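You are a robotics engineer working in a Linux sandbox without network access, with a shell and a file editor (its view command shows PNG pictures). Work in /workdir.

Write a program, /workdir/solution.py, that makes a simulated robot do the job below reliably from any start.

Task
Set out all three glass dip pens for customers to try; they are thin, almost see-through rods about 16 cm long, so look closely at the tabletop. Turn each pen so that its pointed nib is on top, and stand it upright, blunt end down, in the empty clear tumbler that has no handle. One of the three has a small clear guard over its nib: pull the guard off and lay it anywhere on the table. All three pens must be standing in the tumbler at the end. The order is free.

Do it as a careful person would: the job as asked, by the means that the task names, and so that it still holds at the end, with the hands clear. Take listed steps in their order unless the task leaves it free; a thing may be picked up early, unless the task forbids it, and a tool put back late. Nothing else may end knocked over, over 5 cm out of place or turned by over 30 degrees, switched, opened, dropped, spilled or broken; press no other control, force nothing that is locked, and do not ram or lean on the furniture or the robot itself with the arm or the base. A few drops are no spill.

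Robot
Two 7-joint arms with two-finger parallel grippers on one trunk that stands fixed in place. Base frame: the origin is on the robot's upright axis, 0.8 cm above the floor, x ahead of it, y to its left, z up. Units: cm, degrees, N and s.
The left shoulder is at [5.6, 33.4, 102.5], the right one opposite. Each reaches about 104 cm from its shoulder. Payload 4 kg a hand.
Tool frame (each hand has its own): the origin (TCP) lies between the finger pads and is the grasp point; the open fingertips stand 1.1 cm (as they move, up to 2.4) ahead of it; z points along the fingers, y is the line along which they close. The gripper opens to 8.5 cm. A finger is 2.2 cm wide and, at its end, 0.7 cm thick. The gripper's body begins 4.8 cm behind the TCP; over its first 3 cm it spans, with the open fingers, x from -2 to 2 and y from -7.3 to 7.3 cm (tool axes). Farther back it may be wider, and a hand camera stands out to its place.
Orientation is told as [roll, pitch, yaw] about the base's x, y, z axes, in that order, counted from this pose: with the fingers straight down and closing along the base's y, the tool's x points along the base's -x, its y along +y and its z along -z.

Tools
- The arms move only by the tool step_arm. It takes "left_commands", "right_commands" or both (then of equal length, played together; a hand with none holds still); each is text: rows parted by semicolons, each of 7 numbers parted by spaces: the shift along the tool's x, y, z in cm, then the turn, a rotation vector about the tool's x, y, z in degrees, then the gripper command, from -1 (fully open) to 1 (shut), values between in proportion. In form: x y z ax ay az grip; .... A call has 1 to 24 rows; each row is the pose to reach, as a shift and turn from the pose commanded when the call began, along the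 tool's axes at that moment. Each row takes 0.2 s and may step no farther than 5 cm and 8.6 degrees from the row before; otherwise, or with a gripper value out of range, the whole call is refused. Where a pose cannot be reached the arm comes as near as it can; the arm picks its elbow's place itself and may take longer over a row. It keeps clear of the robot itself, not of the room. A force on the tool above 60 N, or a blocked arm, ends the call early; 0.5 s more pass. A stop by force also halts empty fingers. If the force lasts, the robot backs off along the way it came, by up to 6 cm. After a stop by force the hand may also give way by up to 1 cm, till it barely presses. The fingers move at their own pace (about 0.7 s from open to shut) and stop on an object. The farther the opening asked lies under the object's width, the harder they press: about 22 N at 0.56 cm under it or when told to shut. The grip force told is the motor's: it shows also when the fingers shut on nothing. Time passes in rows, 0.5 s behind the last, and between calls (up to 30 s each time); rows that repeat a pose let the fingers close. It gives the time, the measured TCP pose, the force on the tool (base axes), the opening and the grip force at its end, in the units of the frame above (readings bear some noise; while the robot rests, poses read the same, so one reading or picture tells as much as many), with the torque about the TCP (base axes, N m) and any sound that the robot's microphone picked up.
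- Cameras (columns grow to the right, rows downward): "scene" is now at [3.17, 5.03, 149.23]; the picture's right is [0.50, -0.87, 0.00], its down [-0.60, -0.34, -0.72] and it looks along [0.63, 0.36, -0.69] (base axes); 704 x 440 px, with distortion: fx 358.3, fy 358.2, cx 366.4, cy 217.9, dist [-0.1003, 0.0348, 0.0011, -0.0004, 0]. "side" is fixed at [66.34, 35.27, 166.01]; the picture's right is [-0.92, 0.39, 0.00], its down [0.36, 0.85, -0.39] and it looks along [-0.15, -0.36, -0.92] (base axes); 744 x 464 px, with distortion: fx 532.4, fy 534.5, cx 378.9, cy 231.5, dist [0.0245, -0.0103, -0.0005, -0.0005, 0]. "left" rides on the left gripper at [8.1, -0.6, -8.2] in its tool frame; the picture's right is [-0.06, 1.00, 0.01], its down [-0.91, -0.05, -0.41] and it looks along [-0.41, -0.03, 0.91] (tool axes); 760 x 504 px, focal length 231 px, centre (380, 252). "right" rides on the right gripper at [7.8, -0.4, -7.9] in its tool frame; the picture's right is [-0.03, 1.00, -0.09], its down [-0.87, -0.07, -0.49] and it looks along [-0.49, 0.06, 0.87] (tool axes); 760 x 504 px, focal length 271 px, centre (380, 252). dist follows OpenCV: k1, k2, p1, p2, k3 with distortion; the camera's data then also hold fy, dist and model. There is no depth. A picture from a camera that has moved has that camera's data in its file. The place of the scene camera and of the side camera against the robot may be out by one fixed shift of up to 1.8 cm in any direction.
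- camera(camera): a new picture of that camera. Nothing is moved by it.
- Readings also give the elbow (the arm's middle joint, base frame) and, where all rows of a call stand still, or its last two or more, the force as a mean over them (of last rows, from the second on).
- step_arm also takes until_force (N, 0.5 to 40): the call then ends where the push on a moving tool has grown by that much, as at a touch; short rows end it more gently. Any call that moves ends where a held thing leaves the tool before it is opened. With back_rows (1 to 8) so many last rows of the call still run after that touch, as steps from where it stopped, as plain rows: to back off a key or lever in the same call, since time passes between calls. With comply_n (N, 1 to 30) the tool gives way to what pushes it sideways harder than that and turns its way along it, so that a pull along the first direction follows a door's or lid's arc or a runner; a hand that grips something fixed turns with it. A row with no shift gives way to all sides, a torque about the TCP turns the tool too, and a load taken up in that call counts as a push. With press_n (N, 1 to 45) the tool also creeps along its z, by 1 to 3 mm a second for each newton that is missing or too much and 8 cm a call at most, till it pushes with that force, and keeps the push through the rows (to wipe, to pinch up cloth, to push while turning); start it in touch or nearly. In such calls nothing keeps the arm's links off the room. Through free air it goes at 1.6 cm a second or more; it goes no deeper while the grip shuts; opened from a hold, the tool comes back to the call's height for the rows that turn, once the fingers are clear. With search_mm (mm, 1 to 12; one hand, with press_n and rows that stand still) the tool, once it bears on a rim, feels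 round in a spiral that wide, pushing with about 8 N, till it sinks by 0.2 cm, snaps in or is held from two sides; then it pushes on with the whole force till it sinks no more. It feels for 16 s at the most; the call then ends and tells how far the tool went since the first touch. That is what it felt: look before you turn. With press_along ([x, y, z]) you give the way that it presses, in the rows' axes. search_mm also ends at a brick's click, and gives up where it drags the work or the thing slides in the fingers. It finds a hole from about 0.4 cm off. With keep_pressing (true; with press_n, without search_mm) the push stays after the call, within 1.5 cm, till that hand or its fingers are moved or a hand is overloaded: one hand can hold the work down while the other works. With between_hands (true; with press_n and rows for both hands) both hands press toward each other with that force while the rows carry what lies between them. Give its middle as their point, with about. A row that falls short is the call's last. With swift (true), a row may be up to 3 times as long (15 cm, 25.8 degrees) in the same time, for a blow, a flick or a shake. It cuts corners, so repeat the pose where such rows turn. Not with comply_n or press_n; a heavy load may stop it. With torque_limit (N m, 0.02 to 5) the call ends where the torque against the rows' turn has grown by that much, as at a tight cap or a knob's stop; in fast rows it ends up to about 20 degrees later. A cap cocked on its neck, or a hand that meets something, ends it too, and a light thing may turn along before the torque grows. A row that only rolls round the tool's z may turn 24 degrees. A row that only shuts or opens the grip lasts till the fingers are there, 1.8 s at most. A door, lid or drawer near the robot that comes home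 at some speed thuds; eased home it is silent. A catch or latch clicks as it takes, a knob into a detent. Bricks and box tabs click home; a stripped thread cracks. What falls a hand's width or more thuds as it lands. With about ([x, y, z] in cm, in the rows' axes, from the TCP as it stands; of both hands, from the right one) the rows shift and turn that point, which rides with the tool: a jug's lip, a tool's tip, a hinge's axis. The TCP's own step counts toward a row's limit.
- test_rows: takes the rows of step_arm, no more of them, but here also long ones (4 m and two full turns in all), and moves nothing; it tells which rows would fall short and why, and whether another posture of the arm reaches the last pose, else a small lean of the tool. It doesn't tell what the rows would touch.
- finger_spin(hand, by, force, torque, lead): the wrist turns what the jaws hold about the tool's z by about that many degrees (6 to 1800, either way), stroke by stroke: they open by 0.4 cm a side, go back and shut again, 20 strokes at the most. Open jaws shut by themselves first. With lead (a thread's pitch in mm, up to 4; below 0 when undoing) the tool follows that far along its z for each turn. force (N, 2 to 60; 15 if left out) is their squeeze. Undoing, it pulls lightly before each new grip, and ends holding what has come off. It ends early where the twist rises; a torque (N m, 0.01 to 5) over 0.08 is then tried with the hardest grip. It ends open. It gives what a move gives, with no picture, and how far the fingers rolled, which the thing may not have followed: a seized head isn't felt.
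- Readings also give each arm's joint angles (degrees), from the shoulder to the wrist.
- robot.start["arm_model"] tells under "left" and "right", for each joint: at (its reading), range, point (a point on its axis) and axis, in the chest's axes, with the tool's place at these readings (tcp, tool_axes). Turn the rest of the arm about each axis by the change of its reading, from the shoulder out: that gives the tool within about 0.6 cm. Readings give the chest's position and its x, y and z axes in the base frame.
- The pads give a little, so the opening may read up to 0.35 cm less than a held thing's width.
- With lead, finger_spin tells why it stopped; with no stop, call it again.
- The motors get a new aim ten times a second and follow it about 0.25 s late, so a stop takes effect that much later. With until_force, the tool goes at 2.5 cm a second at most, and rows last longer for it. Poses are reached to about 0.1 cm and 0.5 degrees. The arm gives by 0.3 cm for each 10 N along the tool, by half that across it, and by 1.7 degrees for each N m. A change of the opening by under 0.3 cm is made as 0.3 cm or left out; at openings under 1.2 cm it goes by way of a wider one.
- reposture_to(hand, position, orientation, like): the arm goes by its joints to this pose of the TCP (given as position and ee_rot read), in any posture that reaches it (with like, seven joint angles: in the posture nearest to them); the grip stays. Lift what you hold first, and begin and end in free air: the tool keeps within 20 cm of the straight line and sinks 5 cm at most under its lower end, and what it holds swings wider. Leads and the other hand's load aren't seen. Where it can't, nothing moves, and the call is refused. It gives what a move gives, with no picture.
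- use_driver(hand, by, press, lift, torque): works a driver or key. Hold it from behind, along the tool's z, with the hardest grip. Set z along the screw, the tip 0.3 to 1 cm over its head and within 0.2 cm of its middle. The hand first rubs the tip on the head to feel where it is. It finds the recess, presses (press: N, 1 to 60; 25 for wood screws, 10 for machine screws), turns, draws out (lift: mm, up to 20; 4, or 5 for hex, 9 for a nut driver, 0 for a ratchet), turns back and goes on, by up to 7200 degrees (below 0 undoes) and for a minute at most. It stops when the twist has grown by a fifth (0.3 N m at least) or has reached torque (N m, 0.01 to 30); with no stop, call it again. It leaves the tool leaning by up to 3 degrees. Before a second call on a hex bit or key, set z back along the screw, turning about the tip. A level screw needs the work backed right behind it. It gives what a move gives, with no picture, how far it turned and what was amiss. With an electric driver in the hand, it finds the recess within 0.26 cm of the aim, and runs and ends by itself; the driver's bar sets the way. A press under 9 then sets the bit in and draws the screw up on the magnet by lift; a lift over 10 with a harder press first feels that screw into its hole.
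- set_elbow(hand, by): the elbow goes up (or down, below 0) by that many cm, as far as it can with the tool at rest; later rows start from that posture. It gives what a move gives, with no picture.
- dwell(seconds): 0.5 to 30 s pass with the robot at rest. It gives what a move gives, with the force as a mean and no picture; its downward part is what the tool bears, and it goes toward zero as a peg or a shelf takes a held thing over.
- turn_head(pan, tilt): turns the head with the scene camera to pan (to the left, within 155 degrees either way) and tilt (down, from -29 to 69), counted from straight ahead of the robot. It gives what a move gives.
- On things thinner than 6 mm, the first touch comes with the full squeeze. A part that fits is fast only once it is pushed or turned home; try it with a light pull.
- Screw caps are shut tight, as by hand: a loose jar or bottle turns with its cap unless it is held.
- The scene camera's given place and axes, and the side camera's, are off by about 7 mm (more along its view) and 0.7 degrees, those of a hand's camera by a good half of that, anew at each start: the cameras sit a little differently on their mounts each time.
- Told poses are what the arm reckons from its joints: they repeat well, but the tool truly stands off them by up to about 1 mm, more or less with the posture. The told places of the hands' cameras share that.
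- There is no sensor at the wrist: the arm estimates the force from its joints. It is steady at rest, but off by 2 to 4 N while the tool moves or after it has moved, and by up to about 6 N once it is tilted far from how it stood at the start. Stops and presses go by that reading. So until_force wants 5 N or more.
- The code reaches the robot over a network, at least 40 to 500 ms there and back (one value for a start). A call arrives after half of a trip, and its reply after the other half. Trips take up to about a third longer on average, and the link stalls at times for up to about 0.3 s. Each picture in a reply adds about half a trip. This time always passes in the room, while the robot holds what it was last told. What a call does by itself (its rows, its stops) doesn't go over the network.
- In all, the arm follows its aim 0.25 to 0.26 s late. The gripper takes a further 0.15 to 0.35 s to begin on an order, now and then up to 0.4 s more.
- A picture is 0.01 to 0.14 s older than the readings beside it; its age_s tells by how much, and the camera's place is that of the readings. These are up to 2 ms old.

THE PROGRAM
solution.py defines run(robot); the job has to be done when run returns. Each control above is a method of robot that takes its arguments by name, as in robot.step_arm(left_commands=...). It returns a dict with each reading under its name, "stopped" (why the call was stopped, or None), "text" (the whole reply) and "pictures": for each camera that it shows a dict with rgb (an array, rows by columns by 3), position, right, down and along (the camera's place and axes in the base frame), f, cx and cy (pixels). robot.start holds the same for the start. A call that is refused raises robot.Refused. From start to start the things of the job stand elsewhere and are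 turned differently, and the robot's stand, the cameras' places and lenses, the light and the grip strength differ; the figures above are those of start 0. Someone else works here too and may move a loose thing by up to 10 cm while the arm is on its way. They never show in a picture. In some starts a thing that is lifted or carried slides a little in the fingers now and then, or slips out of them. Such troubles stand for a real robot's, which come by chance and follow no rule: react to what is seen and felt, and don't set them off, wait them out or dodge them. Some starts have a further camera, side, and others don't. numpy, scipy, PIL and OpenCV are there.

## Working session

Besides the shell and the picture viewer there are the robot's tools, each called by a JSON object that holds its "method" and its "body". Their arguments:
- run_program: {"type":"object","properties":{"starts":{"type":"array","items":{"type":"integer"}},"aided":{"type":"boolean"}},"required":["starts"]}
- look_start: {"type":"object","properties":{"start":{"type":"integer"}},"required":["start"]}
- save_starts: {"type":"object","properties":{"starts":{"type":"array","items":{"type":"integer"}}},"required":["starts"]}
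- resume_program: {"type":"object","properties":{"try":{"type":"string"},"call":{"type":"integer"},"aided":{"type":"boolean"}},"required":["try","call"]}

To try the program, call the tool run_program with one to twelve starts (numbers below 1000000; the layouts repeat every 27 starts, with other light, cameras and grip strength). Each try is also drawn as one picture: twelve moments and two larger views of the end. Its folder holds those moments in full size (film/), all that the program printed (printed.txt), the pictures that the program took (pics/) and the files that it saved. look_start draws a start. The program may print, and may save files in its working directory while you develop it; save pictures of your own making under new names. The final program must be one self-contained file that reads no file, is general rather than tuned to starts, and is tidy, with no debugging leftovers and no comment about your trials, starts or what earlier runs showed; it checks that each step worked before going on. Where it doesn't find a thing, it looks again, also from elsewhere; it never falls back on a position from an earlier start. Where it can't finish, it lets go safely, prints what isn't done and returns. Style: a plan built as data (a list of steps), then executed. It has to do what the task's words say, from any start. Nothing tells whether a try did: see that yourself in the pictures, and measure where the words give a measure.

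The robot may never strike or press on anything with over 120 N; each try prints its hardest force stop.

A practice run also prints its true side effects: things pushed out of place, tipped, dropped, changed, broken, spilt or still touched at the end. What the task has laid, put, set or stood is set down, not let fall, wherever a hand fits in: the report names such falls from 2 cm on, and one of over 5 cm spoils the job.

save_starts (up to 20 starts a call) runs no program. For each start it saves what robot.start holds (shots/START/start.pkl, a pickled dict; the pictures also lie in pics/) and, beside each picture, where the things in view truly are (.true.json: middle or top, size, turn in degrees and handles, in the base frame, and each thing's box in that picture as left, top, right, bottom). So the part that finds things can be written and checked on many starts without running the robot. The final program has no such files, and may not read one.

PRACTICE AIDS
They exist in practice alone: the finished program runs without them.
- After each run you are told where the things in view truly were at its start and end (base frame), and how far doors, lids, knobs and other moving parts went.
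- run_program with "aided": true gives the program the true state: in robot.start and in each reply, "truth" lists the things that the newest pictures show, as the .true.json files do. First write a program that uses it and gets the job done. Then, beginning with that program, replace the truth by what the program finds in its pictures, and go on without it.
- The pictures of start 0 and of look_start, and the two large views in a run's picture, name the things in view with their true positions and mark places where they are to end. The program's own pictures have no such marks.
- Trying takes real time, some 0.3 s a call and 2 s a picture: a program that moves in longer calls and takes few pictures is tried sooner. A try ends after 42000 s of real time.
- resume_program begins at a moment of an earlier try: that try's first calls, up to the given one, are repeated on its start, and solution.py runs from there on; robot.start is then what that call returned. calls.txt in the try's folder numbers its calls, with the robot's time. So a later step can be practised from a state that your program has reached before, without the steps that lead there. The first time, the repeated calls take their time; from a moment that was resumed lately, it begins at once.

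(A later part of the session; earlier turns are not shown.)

```bash
cd /workdir; cat dev/s5_job.py
```

```text
# ---------------------------------------------------------------- the steps

# For the left hand, as place, yaw and tilt; the right hand's poses are their mirror images.
SURVEY = [((58, 28, 112), 10, 0), ((64, 12, 105), 10, -5), ((65, 22, 103), 50, 15),
          ((68, 24, 103), 90, 25), ((66, 36, 103), 90, 45)]
PARK = ((52, 36, 108), 70, 15)
ABOVE_NIBS = 19.5
GUARD_WIDTH, BULB_WIDTH = 0.68, 0.6


def mirrored(hand, place, yaw, tilt):
    return Pose(np.multiply(place, [1.0, SIDE[hand], 1.0]), attitude(yaw * SIDE[hand], tilt))


class Job:
    """The steps of the job. Each checks its result and raises Trouble if it is amiss."""

    def __init__(self, robot):
        self.arms = Arms(robot)
        self.world = World(self.arms)
        self.most_in_tumbler = 0
        self.guard_is_off = False

    def travel(self, hand, goal, lowest=2.0, graze=np.inf):
        self.arms.move(hand, *self.world.route(hand, goal, lowest, graze))

    def park(self, hand):
        if self.arms.opening[hand] == SHUT:
            self.arms.release(hand)
        self.travel(hand, mirrored(hand, *PARK), lowest=10, graze=1000)

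    def survey(self):
        """Find the table, the tumbler and the pens; after trouble, from other places."""
        arms, world, views = self.arms, self.world, []
        for hand in SIDE:
            arms.reposture(hand)
            arms.opening[hand] = OPEN
        for hand in SIDE:
            for station in SURVEY:
                offset = min(world.variety, 4) * world.random.uniform([-1, -1, 0], 1)
                arms.move(hand, into_reach(hand, mirrored(hand, *station).shifted(offset)))
                views.append(arms.view(hand))
            arms.move(hand, mirrored(hand, *PARK))
        change = calibrate(views)
        arms.mounts = {hand: arms.mounts[hand] + change[hand] for hand in SIDE}
        views = [view.corrected(change) for view in views]
        world.height = find_table_height(views)
        self.locate_tumbler(views)
        standing = find_standing_pens(views, world.rim, self.most_in_tumbler)
        views = [view.without_tumbler(world.rim, standing) for view in views]
        world.table = Table(views, world.height, world.rim)
        lying = world.table.pens[:PEN_COUNT]
        surest = sorted(standing + lying, key=lambda pen: pen.match)[-PEN_COUNT:]
        world.standing, world.lying = ([pen for pen in pens if pen in surest] for pens in (standing, lying))

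    def locate_tumbler(self, views):
        """Update the tumbler's place, and tell how far off the old one was."""
        world = self.world
        rim = find_rim(views, world.height + RIM_HEIGHT)
        if rim is None:
            raise Trouble("the tumbler is not in sight")
        shift = 0 * rim if world.rim is None else rim - world.rim
        world.rim = rim
        world.standing = [replace(pen, butt=pen.butt + shift) for pen in world.standing]
        return shift

    def view_tumbler(self, hand, offset):
        """A view from about this far off the rim."""
        world = self.world
        pose = world.viewpoint(hand, world.rim, lambda eye: norm(eye - world.rim - offset),
                               world.other_hand(hand), ABOVE_NIBS)
        self.travel(hand, pose, ABOVE_NIBS)
        return self.arms.view(hand)

    def inspect_tumbler(self, hand):
        views = [self.view_tumbler(hand, offset) for offset in ((-2, 11, 24), (-13, 0, 23), (-2, -11, 24))]
        self.locate_tumbler(views)
        views = [view.without_balls(self.world.low_things(), 0.5) for view in views]
        self.world.standing = find_standing_pens(views, self.world.rim, self.most_in_tumbler)

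    def watch_tumbler(self, hand):
        """See with an idle hand that nobody has moved the tumbler, or else find it again."""
        view = self.view_tumbler(hand, (-12, 20 * SIDE[hand], 27))
        rim = find_rim([view], self.world.height + RIM_HEIGHT)
        if rim is None or norm(rim - self.world.rim) > 1.2:
            self.inspect_tumbler(hand)
            self.park(hand)

    def look_closely(self, pen, views):
        """The lying pen as closer views show it, if the last one shows it still in place."""
        seen = fit_lying_pen(views, pen.at(PEN_LENGTH / 2), bearing(pen.axis), self.world.height)
        aside = unit(np.cross(UP, seen.axis))
        last = fit_rod(views[-1:], seen, [(seen.axis, seen.axis), (aside, aside)], stiffness=0.5)
        if last.match < GOOD_PEN or norm(last.middle() - pen.middle()) > 2:
            raise Trouble("a pen is no longer where it was")
        return last

    def pick_up(self, pen):
        arms, world, views = self.arms, self.world, []
        world.lying.remove(pen)
        grasp = world.grasp(pen, SIDE)
        hand = grasp.hand
        for height in (10, 4):
            self.watch_tumbler(OTHER[hand])
            self.travel(hand, world.grasp(pen, [hand]).hover(height), lowest=height - 1)
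            view = arms.view(hand).without_tumbler(world.rim, world.standing)
            views.append(view.without_balls(world.low_things(), 0.4))
            pen = self.look_closely(pen, views)
        grasp = world.grasp(pen, [hand])
        arms.opening[hand] = grasp.opening
        self.travel(hand, grasp.pose.shifted(1.3 * UP))
        touched = arms.feel(hand, -2.3 * UP)
        rise = lowest_pad_corner(arms.pose(hand)) - world.height
        if not touched or abs(rise) > 0.7:
            raise Trouble("the fingers didn't meet the table where it was seen")
        world.height += rise
        arms.take(hand, replace(pen, butt=pen.butt + rise * UP))
        arms.shift(hand, 2.5 * UP, row_length=1)

    def hold_out(self):
        if not self.arms.load["left"] or not hands_fit(self.arms.load["left"]):
            raise Trouble("the pen has to be laid where the left hand can take it well")
        self.watch_tumbler("right")
        self.travel("left", self.world.meeting_pose())
        self.watch_tumbler("right")

    def views_of_held_pen(self, holder, free_part, keep_clear):
        helper = OTHER[holder]
        self.travel(helper, self.world.side_viewpoint(helper, free_part, keep_clear), lowest=4)
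        return [self.arms.view(helper), self.arms.view(holder)]

    def update_load(self, hand, views, odds):
        """Fit the held pen to the views; `odds` adds evidence to each kind that it may be."""
        arms, world = self.arms, self.world
        views = [view.without_tumbler(world.rim, world.standing).without_balls(world.low_things())
                 for view in views]
        fits = [fit_held_pen(views, replace(arms.held(hand), kind=kind), arms.pose(hand), hand == "left")
                for kind in odds]
        pen = max(fits, key=lambda fit: fit.evidence + odds[fit.kind])
        if pen.match < GOOD_PEN:
            raise Trouble(f"the pen in the {hand} hand can't be made out")
        arms.load[hand] = pen.carried(arms.pose(hand).inverse())

    def examine_nib(self):
        """See how the pen sits in the left hand, and whether it has the guard."""
        odds = {"pen": 0.0}
        if not self.guard_is_off:
            likely = self.has_guarded_pen() or not self.world.lying
            odds["guarded pen"] = 0.0 if likely else -0.5
        views = self.views_of_held_pen("left", (10, GUARD_END + 1), self.world.other_hand("right"))
        self.update_load("left", views, odds)
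        if not hands_fit(self.arms.load["left"]) or not -0.2 < self.arms.held("left").axis[2] < 0.5:
            raise Trouble("the pen has slid too far in the left hand")

    def has_guarded_pen(self):
        return self.arms.load["left"].kind == "guarded pen"

    def right_hand_is_full(self):
        return self.arms.load["right"] is not None

    def take_from_left(self, hold, kind, least_width):
        """Come in over the nib and shut. Tells whether the right hand has such a width."""
        arms = self.arms
        pen = arms.held("left")
        pose = hold.on(pen, -arms.pose("left").axes[:, 2])
        before = pose.shifted((GUARD_END + 3 - hold.along) * pen.axis)
        arms.opening["right"] = OPEN
        self.travel("right", before)
        arms.move("right", pose, row_length=1)
        arms.take("right", replace(pen, kind=kind))
        if arms.width("right") >= least_width:
            return True
        arms.release("right")
        arms.move("right", before, row_length=1)
        return False

    def pull_guard(self):
        arms = self.arms
        if self.take_from_left(GUARD_HOLD, "guard", GUARD_WIDTH):
            shaft_width, pull = arms.width("left"), 3.4 * arms.held("left").axis
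            arms.shift("right", pull, row_length=0.5)
            if arms.width("left") < shaft_width - 0.12:  # the shaft tapers toward the butt
                arms.shift("right", -pull, row_length=0.5, until_force=15)
                arms.release("right")
                raise Trouble("the pen came along with its guard")
            self.guard_is_off = True
        arms.load["left"] = replace(arms.load["left"], kind="pen")

    def set_down(self, hand):
        """Lay what a hand holds on a free place of the table."""
        arms, world = self.arms, self.world
        pose = world.resting_pose(hand)
        self.travel(hand, pose, graze=1000)
        if not arms.feel(hand, (world.height - 1 - lowest_pad_corner(pose)) * UP):
            raise Trouble(f"the {hand} hand didn't meet the table")
        if arms.load[hand].kind == "guard":
            world.guard = arms.held(hand)
        arms.release(hand, 2.0)
        arms.shift(hand, 2 * UP - 3 * pose.axes[:, 2], row_length=1)

    def lay_guard(self):
        self.set_down("right")
        self.examine_nib()

    def hand_over(self):
        arms = self.arms
        if not self.take_from_left(BULB_HOLD, "pen", BULB_WIDTH):
            raise Trouble("the right hand missed the pen's bulb")
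        self.most_in_tumbler = min(PEN_COUNT, self.most_in_tumbler + 1)
        arms.release("left")
        arms.shift("left", -5 * arms.pose("left").axes[:, 2] - arms.held("right").axis, row_length=1.5)

    def line_up(self):
        """Bring the pen over the tumbler, seeing both afresh. Gives the pose to push it to."""
        arms, world = self.arms, self.world
        for _ in range(4):
            self.park("left")
            pen, back = world.insertion()
            planned = holding(arms.load["right"], pen, back)
            self.travel("right", planned.shifted(ENTRY * pen.axis), lowest=RIM_HEIGHT + 2)
            swept = np.vstack([world.other_hand("left"), placed(arms.shape("right"), planned)])
            views = self.views_of_held_pen("right", (-1, 8), swept)
            pen = replace(pen, butt=pen.butt + self.locate_tumbler(views))
            self.update_load("right", views, {"pen": 0.0})
            goal = holding(arms.load["right"], pen, back)
            if norm(goal.carry(EYE) - planned.carry(EYE)) < 2:
                return goal, pen
        raise Trouble("pen and tumbler didn't stay lined up")

    def stand_pen(self):
        arms = self.arms
        goal, pen = self.line_up()
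        entry = goal.shifted(ENTRY * pen.axis)
        arms.move("right", entry)
        blocked = arms.move("right", goal.shifted(1.8 * pen.axis), row_length=0.5, until_force=6.5)
        if blocked or not arms.feel("right", -3.4 * pen.axis):
            arms.move("right", entry, row_length=1)
            raise Trouble("the pen didn't meet the tumbler's floor")
        arms.release("right", RELEASE_OPENING)
        arms.move("right", entry, row_length=1)

    def count_pens(self, wanted):
        """See that so many pens stand in the tumbler."""
        self.inspect_tumbler("right")
        if len(self.world.standing) < wanted:
            raise Trouble(f"{len(self.world.standing)} pens are seen in the tumbler, not {wanted}")


# ---------------------------------------------------------------- the plan

ATTEMPTS = 12


@dataclass
class Step:
    title: str
    action: callable
    arguments: tuple = ()
    only_if: callable = None
    again_if: callable = None


def plan_free_hands(job):
    """Empty hands make way first; then the others lay down what they hold."""
    plan = []
    for hand in sorted(("right", "left"), key=lambda hand: job.arms.load[hand] is not None):
        if job.arms.load[hand]:
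            plan.append(Step(f"empty the {hand} hand", job.set_down, (hand,)))
        plan.append(Step(f"clear the {hand} hand", job.park, (hand,)))
    return plan if job.world.table else []


def plan_survey(job):
    return plan_free_hands(job) + [Step("look over the table", job.survey)]


def plan_pens(job):
    """The guarded pen comes first, then the others from the tumbler outward."""
    world, plan = job.world, []
    pens = sorted(world.lying, key=lambda pen: (pen.kind == "pen", norm(pen.middle() - world.rim)))
    for count, pen in enumerate(pens, len(world.standing) + 1):
        plan += [Step("pick up a pen", job.pick_up, (pen,)),
                 Step("hold it out", job.hold_out),
                 Step("examine its nib", job.examine_nib),
                 Step("pull off the guard", job.pull_guard, only_if=job.has_guarded_pen),
                 Step("lay down the guard", job.lay_guard, only_if=job.right_hand_is_full),
                 Step("hand the pen over", job.hand_over),
                 Step("stand it in the tumbler", job.stand_pen, again_if=job.right_hand_is_full),
                 Step("clear the left hand", job.park, ("left",))]
        if count < PEN_COUNT:
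            plan.append(Step("see that it stands", job.count_pens, (count,)))
    return plan + [Step("see that all pens stand", job.count_pens, (PEN_COUNT,)),
                   Step("clear the right hand", job.park, ("right",))]


def perform(step, job):
    """Tells whether a step worked, at once or, where it may be repeated, the second time."""
    for _ in range(2):
        try:
            if step.only_if is None or step.only_if():
                step.action(*step.arguments)
            return True
        except (Trouble, job.arms.robot.Refused) as trouble:
            print(f"Could not {step.title}: {trouble}.")
            job.world.variety = min(job.world.variety + 1, 6)
            if step.again_if is None or not step.again_if():
                break
    return False


def execute(plan, job):
    """Carry out the steps up to the first that fails. Tells whether all of them worked."""
    return all(perform(step, job) for step in plan)


def run(robot):
    job = Job(robot)
    for _ in range(ATTEMPTS):
        if execute(plan_survey(job), job) and execute(plan_pens(job), job):
            print("All three pens stand in the tumbler.")
            break
    else:
        any(execute(plan_free_hands(job), job) for _ in range(3))
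        print(f"Not done: only {len(job.world.standing)} of the three pens are seen in the tumbler.")
    if job.world.guard is None:
        print("Not done: the guard", "fell from the hand." if job.guard_is_off else "wasn't pulled off.")
```

```bash
cd /workdir; cat dev/s4_world.py
```

```text
# ---------------------------------------------------------------- choosing poses

WANTED_GAP, CLUTTER_HEIGHT, RELEASE_OPENING = 2.5, 8.0, 3.0
ENTRY = TUMBLER_DEPTH + 3.5  # how far a pen is pushed along itself into the tumbler


@dataclass(frozen=True)
class Hold:
    """How the right hand takes a pen from the nib's side: the place on the pen, the
    point of the tool that goes there, and the fingers' tilt toward the butt."""
    along: float
    tool_point: tuple
    tilt: float

    def on(self, pen, back):
        axes = frame(pen.axis, back) @ attitude(0, self.tilt)
        return Pose.putting(self.tool_point, pen.at(self.along), axes)


GUARD_HOLD = Hold(15.45, (-0.4, 0, 1.8), 45)
BULB_HOLD = Hold(BULB, (0, 0, 1.2), 58)


@dataclass(eq=False)
class Grasp:
    hand: str
    pose: Pose
    opening: float

    def hover(self, height):
        """Above the grasp and a little behind it, so that the camera sees the pen."""
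        ahead = unit(self.pose.axes[:, 0] * [1, 1, 0])
        return into_reach(self.hand, self.pose.shifted(height * UP - 0.3 * height * ahead))


def shortage(value, wanted):
    return np.maximum(wanted - value, 0)


def hands_fit(load, margin=0.0):
    """Whether the right hand has room at the bulb of a pen that the left holds so."""
    right = placed(hand_balls(OPEN), BULB_HOLD.on(load, -UP))
    return gaps(right, hand_balls(OPEN)).min() > margin


class World:
    """What is known about the table, and the choice of poses that keep clear of it all."""

    def __init__(self, arms):
        self.arms = arms
        self.height = self.rim = self.table = self.guard = None
        self.lying, self.standing = [], []
        self.variety = 0.0
        self.random = np.random.default_rng(0)

    def cheapest(self, what, options, penalty):
        """The best of (cost, option) pairs once penalty(option), never negative, is added.

        `variety` blurs the costs, so that a second attempt needn't repeat the first.
        """
        blurred = [(cost + self.variety * self.random.random(), option) for cost, option in options]
        best, least = None, np.inf
        for cost, option in sorted(blurred, key=lambda pair: pair[0]):
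            if cost >= least:
                break
            total = cost + penalty(option)
            if total < least:
                best, least = option, total
        if best is None:
            raise Trouble(f"found no clear {what}")
        return best

    def tumbler_gaps(self, balls):
        """Each ball's gap to the tumbler and the pens in it."""
        offset = balls[:, :3] - self.rim
        outside = shortage(RIM_RADIUS + 0.2, norm(offset[:, :2], axis=1))
        glass = np.hypot(outside, offset[:, 2].clip(0)) - balls[:, 3]
        return np.minimum(glass, gaps(balls, balls_of(self.standing)))

    def low_things(self):
        return balls_of(filter(None, self.lying + [self.guard]))

    def crowding(self, balls, others):
        """The least gap to the tumbler and `others`, and a penalty for all that is near."""
        hard = np.minimum(self.tumbler_gaps(balls), gaps(balls, others)).min()
        above = balls[:, 2] - self.height - CLUTTER_HEIGHT
        clutter = np.min(np.maximum(read_map(self.table.off_clutter, balls), above) - balls[:, 3])
        low = gaps(balls, self.low_things()).min()
        return hard, 4 * shortage(hard, WANTED_GAP) ** 2 + 4 * shortage(clutter, 1.5) + 15 * shortage(low, 1.0)

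    def awkwardness(self, hand, poses, shape, others=balls_of([])):
        """A penalty for the worst of these poses; infinite if one is out of reach or hits."""
        spare = min(reach_to_spare(hand, pose) for pose in poses)
        if spare < -0.01:
            return np.inf
        body = np.vstack([placed(shape[shape[:, 3] > 1], pose) for pose in poses])
        gap, penalty = self.crowding(np.vstack([arm_balls(hand, shape, pose) for pose in poses]), others)
        if gap < 0.1 or bottom(body) < self.height + 0.5:
            return np.inf
        return penalty + shortage(spare, 3)

    def other_hand(self, hand):
        other = OTHER[hand]
        return arm_balls(other, self.arms.shape(other), self.arms.pose(other))

    def route(self, hand, goal, lowest, graze=np.inf):
        """Poses that lead up, across (perhaps in a bow) and down to the goal.

        `lowest` is the least height on the way across, `graze` the penalty for a touch.
        """
        start, shape, others = self.arms.pose(hand), self.arms.shape(hand), self.other_hand(hand)
        direct = [start] + steps_between(hand, start, goal)
        heights = [bottom(placed(shape, pose)) - self.height for pose in direct]
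        arch = np.sin(np.linspace(0, np.pi, len(direct)))
        allowed = min(0.2, self.crowding(arm_balls(hand, shape, start), others)[0]) - 0.2

        def path(floor, bow):
            across = [into_reach(hand, pose.shifted(bow * share * AHEAD + shortage(height, floor) * UP))
                      for pose, share, height in zip(direct, arch, heights)]
            return steps_between(hand, start, across[0]) + across + steps_between(hand, across[-1], goal)

        def penalty(option):
            total = 0
            for pose in path(*option):
                gap, crowding = self.crowding(arm_balls(hand, shape, pose), others)
                total += crowding + 5 * shortage(reach_to_spare(hand, pose), 0)
                if gap < allowed:
                    total += graze
                if self.arms.load[hand]:
                    middle = pose.carry(self.arms.load[hand].middle())
                    total += shortage(read_map(self.table.inward, middle), 3)
            return total

        options = [(rise + abs(bow) / 2, (lowest + rise, bow))
                   for rise, bow in product(range(0, 25, 4), (0, -6, 6, -12, 12))]
        return path(*self.cheapest(f"way for the {hand} hand", options, penalty))

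    def spots(self, spacing):
        """Places on the bare table, well behind its edge."""
        points = map_points(self.height, round(spacing / CELL)).reshape(-1, 3)
        roomy = (read_map(self.table.room, points) > 3) & (read_map(self.table.inward, points) > 5)
        return points[roomy]

    def backdrop(self, eye, points):
        """How badly these points show from an eye: 0 against bare table, 1 against
        anything else, and 3 in line with other glass."""
        rays = unit(points - eye)
        lengths = (eye[2] - self.height) / np.maximum(-rays[:, 2], 0.3)
        trail = eye + np.multiply.outer(np.linspace(0, 1, 24), lengths[:, None] * rays)
        balls = as_balls(trail.reshape(-1, 3))
        things = np.minimum(self.tumbler_gaps(balls), gaps(balls, self.low_things()))
        blocked = things.reshape(trail.shape[:2]).min(0) < 1.3
        return np.mean(np.where(blocked, 3, read_map(self.table.room, trail[-1]) < 1.2))

    def viewpoint(self, hand, target, fault, others, lowest=3.0):
        """A pose from which the camera sees a target, with the least fault(eye)."""
        side, shape, start, options = SIDE[hand], self.arms.shape(hand), self.arms.pose(hand), []
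        for yaw, tilt, roll in product((30, 60, 90, 120), (-20, 0, 25, 50), (0, -30)):
            axes = attitude(yaw * side, tilt, roll * side)
            for distance, aside in product((17, 24, 32, 42), (-0.6, -0.3, 0, 0.3, 0.6)):
                pose = Pose.putting(EYE + distance * unit(np.array([-0.15, aside, 1])), target, axes)
                detour = norm(pose.place - start.place) / 30
                options.append((fault(pose.carry(EYE)) + abs(aside) + detour, pose))

        def penalty(pose):
            total = self.awkwardness(hand, [pose], shape, others)
            if total == np.inf:
                return total
            for step in steps_between(hand, start, pose)[2::3]:
                total += 5 * shortage(gaps(arm_balls(hand, shape, step), others).min(), 0)
            return total + 20 * shortage(bottom(placed(shape, pose)) - self.height, lowest)

        return self.cheapest("place to look from", options, penalty)

    def side_viewpoint(self, hand, free_part, others):
        """A pose for a square look at the free part of the pen in the other hand."""
        holder, pen = self.arms.pose(OTHER[hand]), self.arms.held(OTHER[hand])
        points = pen.at(np.linspace(*free_part, 6))
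        target, holder_balls = points.mean(0), placed(hand_balls(1), holder)

        def fault(eye):
            sight = as_balls(np.linspace(target, eye, 12))
            hidden = gaps(sight, holder_balls).min() < 1
            squareness = abs(unit(eye - target) @ holder.axes[:, 1])
            return (30 * shortage(squareness, 0.65) + 10 * self.backdrop(eye, points) + 30 * hidden
                    + 5 * abs(unit(eye - target) @ pen.axis) + norm(eye - target) / 4)

        return self.viewpoint(hand, target, fault, others)

    def astride(self, pen, along=6, lean=30, facing=1):
        """The pose with the fingertips on the table at either side of a lying pen. They
        lean toward its nib; the camera is on the nib's side, or with facing -1 opposite."""
        axes = attitude(bearing(-facing * pen.axis), lean * facing)
        pose = Pose.putting([-0.6 * np.sign(lean * facing), 0, 2.2], pen.at(along), axes)
        return pose.shifted(UP * (self.height - lowest_pad_corner(pose)))

    def grasp(self, pen, hands):
        """How to pick a lying pen up: if possible so that the right hand can take it over."""
        options = []
        for hand, along, lean, facing, opening in product(
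                hands, (6, 5, 4, 3, 8, 11), (30, 24, 38, 16, -10, -30), (1, -1), (OPEN, 1.7)):
            pose = self.astride(pen, along, lean, facing)
            direct = hand == "left" and hands_fit(pen.carried(pose.inverse()), margin=0.9)
            cost = abs(along - 6) + abs(lean - 30) / 8 + 3 * (facing < 0) + 4 * (OPEN - opening)
            options.append((cost + 25 * (not direct), Grasp(hand, pose, opening)))
        return self.cheapest("grasp", options, lambda grasp: self.awkwardness(
            grasp.hand, [grasp.pose, grasp.hover(4), grasp.hover(10)], hand_balls(grasp.opening)))

    def meeting_pose(self):
        """Where the left hand holds its pen out: low over bare table, nib to the right."""
        load, shape, start = self.arms.load["left"], self.arms.shape("left"), self.arms.pose("left")
        open_hand, waiting_hand = hand_balls(OPEN), self.other_hand("left")

        def pose_for(spot, height, yaw, pitch, roll):
            axes = turn(yaw * UP) @ turn(-pitch * LEFT) @ turn(roll * AHEAD)
            pen = Rod(spot + UP * height - heading(yaw) * PEN_LENGTH / 2, axes[:, 0])
            return holding(load, pen, axes[:, 2])

        def penalty(option):
            left = pose_for(*option)
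            pen, back = load.carried(left), -left.axes[:, 2]
            total = self.awkwardness("left", [left, left.shifted(5 * back)], shape, waiting_hand)
            if total == np.inf:
                return total
            right = [BULB_HOLD.on(pen, back), GUARD_HOLD.on(pen, back).shifted(4 * pen.axis)]
            right.append(right[0].shifted(8 * pen.axis))
            nib = pen.at(np.linspace(9, 18, 7))
            return (total + self.awkwardness("right", right, open_hand)
                    + 25 * self.backdrop(left.carry(EYE), nib))

        options = [(1.5 * height + abs(yaw + 90) / 12 + pitch / 5 + roll / 8 + norm(spot - start.place) / 8,
                    (spot, height, yaw, pitch, roll))
                   for spot in self.spots(4) if abs(spot[1]) < 36
                   for height, yaw, pitch, roll in product((3, 7, 12, 17), (-90, -115, -65), (0, 18), (0, 25))]
        return pose_for(*self.cheapest("place for the hands to meet", options, penalty))

    def resting_pose(self, hand):
        """A pose with the hand's load just above a free place on the table."""
        load, shape, start = self.arms.load[hand], self.arms.shape(hand), self.arms.pose(hand)
        others, things = self.other_hand(hand), self.low_things()
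        aim = start.place - 6 * LEFT if load.kind == "guard" else start.place * [1, 0, 1] + 12 * LEFT

        def pose_for(spot, yaw, pitch):
            rod = replace(load, butt=spot, axis=turn(yaw * UP) @ turn(-pitch * LEFT) @ AHEAD)
            pose = holding(load, rod, UP).shifted(spot - rod.middle())
            return pose.shifted(UP * (self.height + 0.7 - bottom(placed(shape, pose))))

        def penalty(option):
            pose = pose_for(*option)
            rod = load.carried(pose)
            balls = rod.balls()
            room = min(read_map(self.table.room, balls).min() - 3, gaps(balls, things).min(),
                       self.tumbler_gaps(balls).min() - 3)
            total = self.awkwardness(hand, [pose], shape, others) + 3 * shortage(room, 4)
            if rod.kind == "guard" or total == np.inf:
                return total
            return total + min(self.awkwardness("left", [self.astride(rod)], hand_balls(OPEN)), 30)

        options = [(norm((spot - aim)[:2]) / 5 + abs(yaw + 90) / 20 + abs(pitch), (spot, yaw, pitch))
                   for spot in self.spots(4)
                   for yaw, pitch in product(range(-270, 90, 30), (0, 20, -20, 40))]
        return pose_for(*self.cheapest("place on the table", options, penalty))

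    def insertion(self):
        """How the right hand's pen is to stand in the tumbler, and the side for the hand."""
        load, standing = self.arms.load["right"], balls_of(self.standing)
        shape, start = hand_balls(RELEASE_OPENING), to_angles("right", self.arms.pose("right").axes)
        floor, options = self.rim - TUMBLER_DEPTH * UP, []
        for outward, foot in product(circle(1, 15), (-1, 0, 0.5, 1, 1.5)):
            pen = Rod(floor + foot * outward, unit((2.2 - foot) * outward + TUMBLER_DEPTH * UP))
            later_nib = as_balls([self.rim + 7 * outward + 5 * UP])
            cost = (30 * shortage(gaps(pen.balls(), standing).min(), 0.6) + 2 * (foot + 1)
                    + shortage(gaps(later_nib, balls_of(self.lying))[0], 22) / 2
                    + shortage(gaps(later_nib, standing)[0], 6))
            options += [(cost, (pen, back)) for back in circle(1, 30)]

        def penalty(option):
            pen, back = option
            goal = holding(load, pen, back)
            way = [goal.shifted(pen.axis * ENTRY * share) for share in (0, 0.25, 0.5, 1)]
            return self.awkwardness("right", way, shape) + norm(to_angles("right", goal.axes) - start) / 30

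        return self.cheapest("way into the tumbler", options, penalty)
```

```bash
cd /workdir; cat dev/s2_see.py; cat dev/tail.py
```

```text
# ---------------------------------------------------------------- seeing

CELL = 0.2
MAP_CORNER = np.array([42.0, -62.0])
MAP = np.stack(np.mgrid[:300, :600], -1) * CELL + MAP_CORNER
HALO = 2.1  # pixels by which sparkle spreads beyond a thing's outline
GOOD_RIM, GOOD_PEN, GOOD_STANDING_PEN = 0.53, 0.2, 0.4


def blur(image, sigma):
    return cv2.GaussianBlur(image, (0, 0), sigma)


def disc(radius):
    return cv2.getStructuringElement(cv2.MORPH_ELLIPSE, (2 * radius + 1,) * 2)


def mean_of_seen(values, axis=0, least=1):
    """The mean without the hidden (NaN) values; fewer than `least` seen ones count less."""
    return np.nansum(values, axis) / np.maximum(np.isfinite(values).sum(axis), least)


def read_pixels(image, pixels):
    grid = np.float32(pixels).reshape(len(pixels), -1, 2)
    values = cv2.remap(image, grid, None, cv2.INTER_LINEAR, borderValue=np.nan)
    return values.reshape(pixels.shape[:-1])


def read_map(values, points):
    """A map's values under these points."""
    cells = np.int32(np.round((points[..., :2] - MAP_CORNER) / CELL))
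    cells = np.clip(cells, 0, np.array(values.shape) - 1)
    return values[cells[..., 0], cells[..., 1]]


def map_points(height, stride=1):
    cells = MAP[::stride, ::stride]
    return np.dstack([cells, np.full(cells.shape[:2], height)])


def map_distance(points):
    return cdist(MAP.reshape(-1, 2), points[:, :2]).min(1).reshape(MAP.shape[:2])


class View:
    """A hand camera's picture as two maps from 0 to 1, NaN where something is in the way.

    `sparkle` is fine detail above the picture's grain, which glass has and the table
    has not; `lines` marks thin dark lines such as the tumbler's rim.
    """

    def __init__(self, picture, hand):
        self.hand, self.eye, self.focal = hand, np.array(picture["position"]), picture["f"]
        self.axes = np.array([picture[name] for name in ("right", "down", "along")])
        self.centre = np.array([picture["cx"], picture["cy"]]) - 0.5
        rgb = np.asarray(picture["rgb"], np.float32)
        self.grey = blur(rgb.mean(2), 0.7)
        energy = np.sqrt(blur((self.grey - blur(rgb.mean(2), 1.5)) ** 2, 1.2)) + 1e-3
        unclipped = rgb.max(2) <= max(249, np.percentile(rgb.max(2), 30))
        grain = max(float(np.percentile(energy[unclipped], 30)), 0.45)
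        level = np.maximum(1.3 * grain, 0.17 * cv2.dilate(energy, disc(4)))
        sparkle = np.clip(np.log(energy / level) / 1.1, 0, 1)
        self.sparkle = cv2.morphologyEx(sparkle, cv2.MORPH_CLOSE, disc(2))
        dark = cv2.morphologyEx(np.log(self.grey + 20), cv2.MORPH_BLACKHAT, disc(5))
        self.lines = np.clip((dark - 0.03) / 0.2, 0, 1)

    def corrected(self, mounts):
        """This view with its camera shifted and turned by its hand's six numbers."""
        view, mount = copy(self), mounts[self.hand]
        view.eye, view.axes = self.eye + mount[:3] @ self.axes, turn(mount[3:]) @ self.axes
        return view

    def project(self, points):
        local = (points - self.eye) @ self.axes.T
        return self.centre + self.focal * local[..., :2] / np.maximum(local[..., 2:], 0.5)

    def rays(self, pixels):
        return unit((pixels - self.centre) / self.focal @ self.axes[:2] + self.axes[2])

    def sample(self, image, points):
        return read_pixels(image, self.project(points))

    def without(self, bodies):
        """This view with some convex bodies, each a set of points, blanked out."""
        mask = np.zeros(self.grey.shape, np.uint8)
        for points in bodies:
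            cv2.fillConvexPoly(mask, cv2.convexHull(np.int32(self.project(points).round())), 1)
        view = copy(self)
        view.grey, view.sparkle, view.lines = (np.where(mask, np.float32("nan"), image)
                                               for image in (self.grey, self.sparkle, self.lines))
        return view

    def without_balls(self, balls, margin=0.25):
        ahead = balls[(balls[:, :3] - self.eye) @ self.axes[2] > 0.8 * balls[:, 3]]
        sphere = np.vstack([circle(np.cos(a), 30) + UP * np.sin(a)
                            for a in np.linspace(-1.3, 1.3, 7)])
        return self.without(ball[:3] + sphere * (ball[3] + margin) for ball in ahead)

    def without_tumbler(self, rim, standing):
        ring = rim + circle(RIM_RADIUS + 0.6, 15)
        view = self.without([np.vstack([ring, ring - UP * RIM_HEIGHT])])
        return view.without_balls(balls_of(standing), 0.6)


def find_table_height(views):
    """The height of the level plane on which the views' detail coincides best."""
    crisp = [v.sparkle - blur(np.nan_to_num(v.sparkle), 8) for v in views]

    def agreement(height):
        layers = np.nan_to_num([v.sample(c, map_points(height, 3)) for v, c in zip(views, crisp)])
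        return np.sum(layers.sum(0) ** 2 - (layers ** 2).sum(0))

    rough = max(np.arange(72, 88, 0.8), key=agreement)
    return max(rough + np.arange(-0.7, 0.8, 0.1), key=agreement) - 0.1


def shared_marks(views, height):
    """For pairs of views: their numbers, and the pixels at which they show the same marks
    on the table. The pictures are laid flat on its plane, where they look alike."""
    plane = cv2.resize(map_points(height), None, fx=2, fy=2)
    flats = []
    for view in views:
        grey = np.log(view.sample(view.grey, plane) + 20)
        seen = cv2.erode(np.uint8(np.isfinite(grey)), disc(12))
        grey = np.nan_to_num(grey, nan=mean_of_seen(grey, None))
        detail = blur(grey, 1) - blur(grey, 6)
        detail = 128 + 60 * detail / (np.sqrt(blur(detail ** 2, 10)) + 0.04)
        flats.append((np.uint8(detail.clip(0, 255)), seen, np.float32(view.project(plane))))
    for i, j in combinations(range(len(views)), 2):
        images, seen, pixels = zip(flats[i], flats[j])
        here = cv2.goodFeaturesToTrack(images[0], 400, 0.02, 6, mask=seen[0] & seen[1], blockSize=7)
        if here is None:
            continue
        there, found, unlikeness = cv2.calcOpticalFlowPyrLK(*images, here, None)
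        back, *_ = cv2.calcOpticalFlowPyrLK(*images[::-1], there, None)
        sure = ((found == 1) & (unlikeness < 25) & (norm(back - here, axis=2) < 0.5)).ravel()
        if sure.any():
            yield i, j, *(cv2.remap(table, marks[sure], None, cv2.INTER_LINEAR)[:, 0]
                          for table, marks in zip(pixels, (here, there)))


def ray_misses(first, second, first_pixels, second_pixels):
    """By how many pixels two views' rays through the same marks miss each other."""
    base = second.eye - first.eye
    rays = second.rays(second_pixels)
    normal, other_normal = np.cross(base, first.rays(first_pixels)), np.cross(base, rays)
    spread = np.sqrt(np.sum(normal ** 2 + other_normal ** 2, 1)) + 1e-9
    return first.focal * np.sum(normal * rays, 1) / spread


def calibrate(views):
    """The corrections of the hand cameras' mounts that make their views agree."""
    pairs = list(shared_marks(views, find_table_height(views)))

    def misses(numbers):
        mounts = dict(zip(SIDE, numbers.reshape(2, 6)))
        trial = [view.corrected(mounts) for view in views]
        return np.concatenate([ray_misses(trial[i], trial[j], here, there)
                               for i, j, here, there in pairs] + [0.7 * numbers])

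    best = np.zeros(12)
    for tolerance in (3, 1, 0.4):
        best = optimize.least_squares(misses, best, loss="cauchy", f_scale=tolerance).x
    return dict(zip(SIDE, best.reshape(2, 6)))


def find_rim(views, height):
    """The middle of the tumbler's rim, a thin dark ring at this height, or None."""
    around = circle(1, 5)

    def match(rings):
        radii = rings[:, 2, None, None, None] + np.array([0, -0.55, 0.55])[:, None, None]
        points = (rings * [1, 1, 0] + UP * height)[:, None, None] + radii * around
        values = np.concatenate([view.sample(view.lines, points) for view in views], -1)
        return mean_of_seen(values[:, 0] - values[:, 1:].mean(1), 1, least=0.7 * len(around))

    layers = [view.sample(view.lines, map_points(height)) for view in views]
    off_ring = np.hypot(*np.mgrid[-24:25, -24:25]) * CELL - RIM_RADIUS
    narrow, wide = (np.exp(-0.5 * (off_ring / sigma) ** 2) for sigma in (0.15, 0.45))
    scores = cv2.filter2D(mean_of_seen(layers, least=len(views) / 3), -1,
                          narrow / narrow.sum() - wide / wide.sum())
    scores[scores < ndimage.maximum_filter(scores, 9)] = -np.inf
    places = MAP.reshape(-1, 2)[np.argsort(-scores, axis=None)[:3]]
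    rings = np.array([climb(match, [*place, RIM_RADIUS], [0.15, 0.15, 0.05]) for place in places])
    matches = match(rings) * (abs(rings[:, 2] / RIM_RADIUS - 1) < 0.12)
    return np.append(rings[np.argmax(matches), :2], height) if matches.max() > GOOD_RIM else None


def outline_score(views, butts, axes, kind, spacing=0.2):
    """For many poses of a rod: the evidence that sparkle fills just its outline, and the
    most that this could be, given what is hidden."""
    outline = OUTLINE[kind]
    along = np.pad(np.linspace(0, outline[-1, 0], round(PEN_LENGTH / spacing)), 1, "edge")
    radius = np.interp(along, *outline.T)[:, None]
    spine = butts[:, None] + along[:, None] * axes[:, None]
    evidence = most = 0
    for view in views:
        centre = view.project(spine)
        flank = view.project(spine + radius * unit(np.cross(axes, butts - view.eye))[:, None])
        ahead = unit(centre[:, -1:] - centre[:, :1])
        aside = ahead[..., ::-1] * [1, -1]
        width = abs(np.sum((flank - centre) * aside, 2)) + HALO
        centre[:, [0, -1]] += ahead * [[-HALO], [HALO]]
        length = norm(np.diff(centre, axis=1), axis=2)
        centre, width = ((rows[:, 1:] + rows[:, :-1]) / 2 for rows in (centre, width))
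        across = width[..., None] * [-0.8, -0.4, 0, 0.4, 0.8, -1, 1] + [0, 0, 0, 0, 0, -3, 3]
        values = read_pixels(view.sparkle, centre[:, :, None] + across[..., None] * aside[:, None])
        gain = values[..., :5].mean(2) - 0.4 - 0.5 * np.nan_to_num(values[..., 5:]).mean(2)
        area = 2 * width * length * (20 / view.focal) ** 2
        evidence = evidence + np.nansum(gain * area, 1)
        most = most + 0.6 * np.sum(np.isfinite(gain) * area, 1)
    return evidence, most


def fit_rod(views, rod, freedoms, starts=None, stiffness=0.0):
    """The rod moved onto its picture. Each freedom is a pair of shifts, of butt and tip.

    The result's match runs from -0.7 (bare table) to 1.
    """
    freedoms = np.array(freedoms)

    def poses(rows):
        butts = rod.butt + rows @ freedoms[:, 0]
        return butts, unit(rod.at(PEN_LENGTH) + rows @ freedoms[:, 1] - butts)

    def score(rows):
        return outline_score(views, *poses(rows), rod.kind)[0] - np.sum(stiffness * rows ** 2, 1)

    starts = np.zeros((1, len(freedoms))) if starts is None else np.array(list(starts), float)
    butts, axes = poses(climb(score, starts[np.argmax(score(starts))], 0.24)[None])
    (evidence,), (most,) = outline_score(views, butts, axes, rod.kind)
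    return Rod(butts[0], axes[0], rod.kind, evidence, evidence / max(most, 1.5))


def fit_lying_pen(views, middle, yaw, table_height):
    """The pen that lies about there: either way round, with or without the guard."""
    ahead, aside = heading(yaw), heading(yaw + 90)
    freedoms = [(ahead, ahead), (aside, 0 * aside), (0 * aside, aside)]
    starts = list(product(np.arange(-2, 2.1, 0.5), (-0.4, 0, 0.4), (-0.4, 0, 0.4)))
    guesses = [replace(lying_pen(middle, yaw + way, table_height), kind=kind)
               for way in (0, 180) for kind in ("pen", "guarded pen")]
    fits = [fit_rod(views, guess, freedoms, starts) for guess in guesses]
    return max(fits, key=lambda fit: fit.evidence * np.sqrt(abs(fit.match)))


def fit_held_pen(views, pen, pose, end_in_sight):
    """Where a pen held by a hand at this pose is now. It may have swung, and it may have
    slid, which shows only if its free end is in plain sight."""
    grip, closing = pen.along(pose.carry(UP * PAD_TIP / 2)), pose.axes[:, 1]
    normal = unit(np.cross(pen.axis, closing))
    swing = np.array([[-grip], [PEN_LENGTH - grip]]) / 10
    freedoms = [(pen.axis, pen.axis), swing * normal, (normal, normal), swing * closing]
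    starts = product(np.arange(-3, 3.1, 0.5), np.arange(-9, 9.1, 0.3), [0], [0])
    return fit_rod(views, pen, freedoms, starts, np.array([0.1 if end_in_sight else 10, 0.05, 4, 1]))


def find_standing_pens(views, rim, most):
    """The pens that have their butt in the tumbler and lean on its rim."""
    ring = as_balls(rim + circle(RIM_RADIUS, 4))
    views = [view.without_balls(ring, 0.45) for view in views]
    feet = np.vstack([circle(2.7, 15), circle(1.8, 24), circle(0.8, 60)])
    rests = circle(RIM_RADIUS - 0.65, 5)
    butts = np.repeat(rim + feet - UP * TUMBLER_DEPTH, len(rests), 0)
    axes = unit(np.tile(rim + rests, (len(feet), 1)) - butts)
    freedoms = [pair for way in (AHEAD, LEFT) for pair in ((way, 0 * way), (0 * way, way))]
    pens = []
    while len(pens) < most:
        best = np.argmax(outline_score(views, butts, axes, "pen", spacing=0.6)[0])
        pen = fit_rod(views, Rod(butts[best], axes[best]), freedoms)
        if pen.match < GOOD_STANDING_PEN:
            break
        pens.append(pen)
        views = [view.without_balls(pen.balls(), 0.35) for view in views]
    return pens


def ripple(views, pen):
    """How much a lying pen's picture changes along it, against across it. The twisted
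    shaft gives much, a plain straight edge little."""
    aside = unit(np.cross(UP, pen.axis))
    points = pen.at(np.arange(2, 14, 0.1))[:, None] + np.arange(-0.6, 0.61, 0.1)[:, None] * aside
    patches = [view.sample(view.grey, points) for view in views]
    along, across = (mean_of_seen(np.gradient(patches, axis=axis) ** 2, (0, 2)) for axis in (1, 2))
    return np.median(np.sqrt(along[across > 0] / across[across > 0])) if across.any() else 0.0


class Table:
    """Maps of the table top, in cm, and the pens that lie on it, the likeliest first.

    `inward` is the distance behind the front edge, `room` that to the nearest thing or
    edge, pens and tumbler aside, and `off_clutter` that to the nearest larger thing.
    """

    def __init__(self, views, height, rim):
        layers = np.array([view.sample(view.sparkle, map_points(height + 0.3)) for view in views])
        sparkle = np.float32(mean_of_seen(layers))
        self.inward = self.distance_from_edge(sparkle)
        known = np.isfinite(layers).any(0) | (map_distance(rim[None]) < 12)
        patches, _ = ndimage.label(known & (self.inward > 0) & (blur(sparkle, 1) < 0.4))
        bare = patches == 1 + np.argmax(np.bincount(patches.ravel(), minlength=2)[1:])
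        self.pens = self.find_pens(views, height, sparkle * (self.inward > 0.7), bare)
        if self.pens:
            bare |= (map_distance(balls_of(self.pens)) < 1.6) & (self.inward > 0)
        self.room = ndimage.distance_transform_edt(ndimage.binary_closing(bare, disc(2))) * CELL
        heaps, _ = ndimage.label(~bare & (self.inward > 1.5))
        clutter = (heaps > 0) & (np.bincount(heaps.ravel())[heaps] * CELL ** 2 > 40)
        self.off_clutter = CELL * (ndimage.distance_transform_edt(~clutter)
                                   - ndimage.distance_transform_edt(clutter))

    @staticmethod
    def distance_from_edge(sparkle):
        """The front edge is the longest line with bare top behind it."""
        lines = []
        for yaw in np.arange(-20, 20.1, 0.5):
            bins = np.int32(MAP @ heading(yaw)[:2] / CELL).ravel()
            profile = np.bincount(bins, sparkle.ravel()) / np.maximum(np.bincount(bins), 400)
            drop = profile[:-8] - profile[8:]
            lines.append((drop.max(), yaw, (np.argmax(drop) + 0.5) * CELL))
        _, yaw, offset = max(lines)
        return MAP @ heading(yaw)[:2] - offset

    @staticmethod
    def find_pens(views, height, sparkle, bare):
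        """Streaks of sparkle with a pen's shape and ripple, and with bare top around them."""
        offsets = np.stack(np.mgrid[-42:43, -42:43], -1) * CELL
        yaws = np.arange(0, 180, 3)
        busy = np.maximum(sparkle, np.float32(0.5) * ~bare)
        streaks = []
        for yaw in yaws:
            along, across = offsets @ heading(yaw)[:2], offsets @ heading(yaw + 90)[:2]
            core, flanks = (np.exp(-0.5 * ((abs(across) - aside) / 0.2) ** 2)
                            * (abs(along) < PEN_LENGTH / 2) for aside in (0, 1.3))
            streaks.append(cv2.filter2D(sparkle, -1, core / core.sum())
                           - cv2.filter2D(busy, -1, flanks / flanks.sum()))
        strength = np.max(streaks, 0) * ndimage.binary_dilation(bare, disc(7))
        direction = yaws[np.argmax(streaks, 0)]
        found = []
        for _ in range(3 * PEN_COUNT):
            cell = np.unravel_index(np.argmax(strength), strength.shape)
            pen = fit_lying_pen(views, MAP[cell], direction[cell], height)
            distance, twist = map_distance(np.vstack([pen.balls()[:, :2], MAP[cell]])), ripple(views, pen)
            likeness = strength[cell] + min(twist, 0.35) + bare[abs(distance - 1.6) < 0.4].mean()
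            strength[distance < 1.0] = 0
            if likeness > 1.45 and twist > 0.19 and pen.match > 0.05:
                found.append((likeness, pen))
                views = [view.without_balls(pen.balls()) for view in views]
        return [pen for _, pen in sorted(found, key=lambda entry: -entry[0])]




# ======== development tail (not part of the final program)
import pickle, time, traceback
np.set_printoptions(suppress=True,linewidth=200,precision=2,legacy='1.25')
OUT=[]; LOG=[]; ST={'truth':None,'k':0,'step':''}
def note(*a): OUT.append('%d %s '%(ST['k'],ST.get('t',0))+' '.join(str(round(x,2)) if isinstance(x,float) else str(x) for x in a))
class Spy:
    def __init__(s,r): s.r=r; s.start=r.start; s.Refused=r.Refused
    def __getattr__(s,n):
        def f(**k):
            r=getattr(s.r,n)(**k); ST['k']+=1; ST['t']=r.get('t',ST.get('t'))
            ex=[l for l in r['text'].split('\n') if any(w in l for w in('heard','out of reach','short by','left the','leaves'))]
            if ex: note('  !',[l[:200] for l in ex])
            if n=='camera':
                ST['truth']=r.get('truth'); A=ST['job'].arms
                LOG.append(dict(cam=k['camera'],tag=ST['step'],k=ST['k'],pic=r['pictures'][k['camera']],truth=r.get('truth'),read={a:v for a,v in A.readings.items() if a not in('pictures','truth','arm_model')},
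                    load={h:l and l.__dict__ for h,l in A.load.items()},rim=ST['job'].world.rim,height=ST['job'].world.height,standing=[p.__dict__ for p in ST['job'].world.standing]))
            return r
        return f
def terr(p):
    L=[t for t in ST['truth'] or [] if t['name']=='glass pen']
    if not L: return ''
    t=min(L,key=lambda t:norm(t['centre']-p.at(7.9))); return 'ERR %s tilt %d/%d'%(p.at(7.9)-t['centre'],round(angle_between(p.axis,UP)),t['tilt'])
def wrap(cls,name,after):
    f=getattr(cls,name)
    def g(s,*a,**k):
        before=dict(ST['job'].arms.load) if 'job' in ST else None
        r=f(s,*a,**k); after(s,r,before,*a); return r
    setattr(cls,name,g)
wrap(Job,'__init__',lambda s,r,b,*a:ST.update(job=s))
wrap(Job,'survey',lambda s,r,b:note('survey',s.world.height,[(p.middle(),p.kind[0],round(p.match,2)) for p in s.world.table.pens],len(s.world.standing)))
wrap(Job,'locate_tumbler',lambda s,r,b,v:note('  rim',s.world.rim,r,[s.world.rim-[*t['centre'][:2],t['foot_top_z'][0]+8.4] for t in ST['truth'] or [] if t['name']=='rinse glass']))
wrap(Job,'inspect_tumbler',lambda s,r,b,h:note('  standing',['az%.0f l%.0f m%.2f %s'%(bearing(p.axis),angle_between(p.axis,UP),p.match,terr(p)) for p in s.world.standing]))
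wrap(Job,'look_closely',lambda s,r,b,p,v:note('  close',r.kind,r.match,r.middle()-p.middle(),terr(r)))
wrap(Job,'update_load',lambda s,r,b,h,v,o:note('  held',h,s.arms.load[h].kind,s.arms.load[h].match,'dbutt',s.arms.load[h].butt-b[h].butt,'dnib',s.arms.load[h].at(15.5)-b[h].at(15.5),terr(s.arms.held(h))))
wrap(Arms,'take',lambda s,r,b,h,rod:note('  take',h,s.width(h),s.readings['left_ft_force'],s.readings['right_ft_force']))
wrap(Arms,'feel',lambda s,r,b,h,d:note('  feel',h,r,'pad',lowest_pad_corner(s.pose(h))-ST['job'].world.height,s.load[h] and 'butt %.2f'%(s.held(h).butt[2]-ST['job'].world.height)))
wrap(World,'insertion',lambda s,r,b:note('  ins az%.0f l%.0f'%(bearing(r[0].axis),angle_between(r[0].axis,UP)),'foot',(r[0].butt-s.rim)[:2],'back',round(bearing(r[1]))))
wrap(World,'meeting_pose',lambda s,r,b:note('  meet',r.place-UP*s.height,to_angles('left',r.axes)))
_fh=fit_held_pen
def fit_held_pen(v,p,*q):
    r=_fh(v,p,*q); note('    fit',r.kind,r.evidence,r.match)
    if ST['job'].guard_is_off and ST['step'][:5]!='stand': x=_fh(v,replace(p,kind='guarded pen'),*q); note('    fit (guarded)',x.evidence,x.match)
    return r
_pf=perform
def perform(st,job):
    ST['step']=st.title
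    if st.only_if is None or st.only_if(): note(st.title); FAULT(st,job)
    r=_pf(st,job)
    if not r: note('TROUBLE')
    return r
def FAULT(st,job): pass
import builtins
def print(*a): note('PRINT',*a); builtins.print(ST['k'],' '.join(a)[:170])
_run=run
def run(robot):
    t=time.process_time()
    try: _run(Spy(robot))
    finally:
        note('cpu',time.process_time()-t); open('out.txt','w').write('\n'.join(OUT)+'\n'); pickle.dump(LOG,open('log.pkl','wb'))
```

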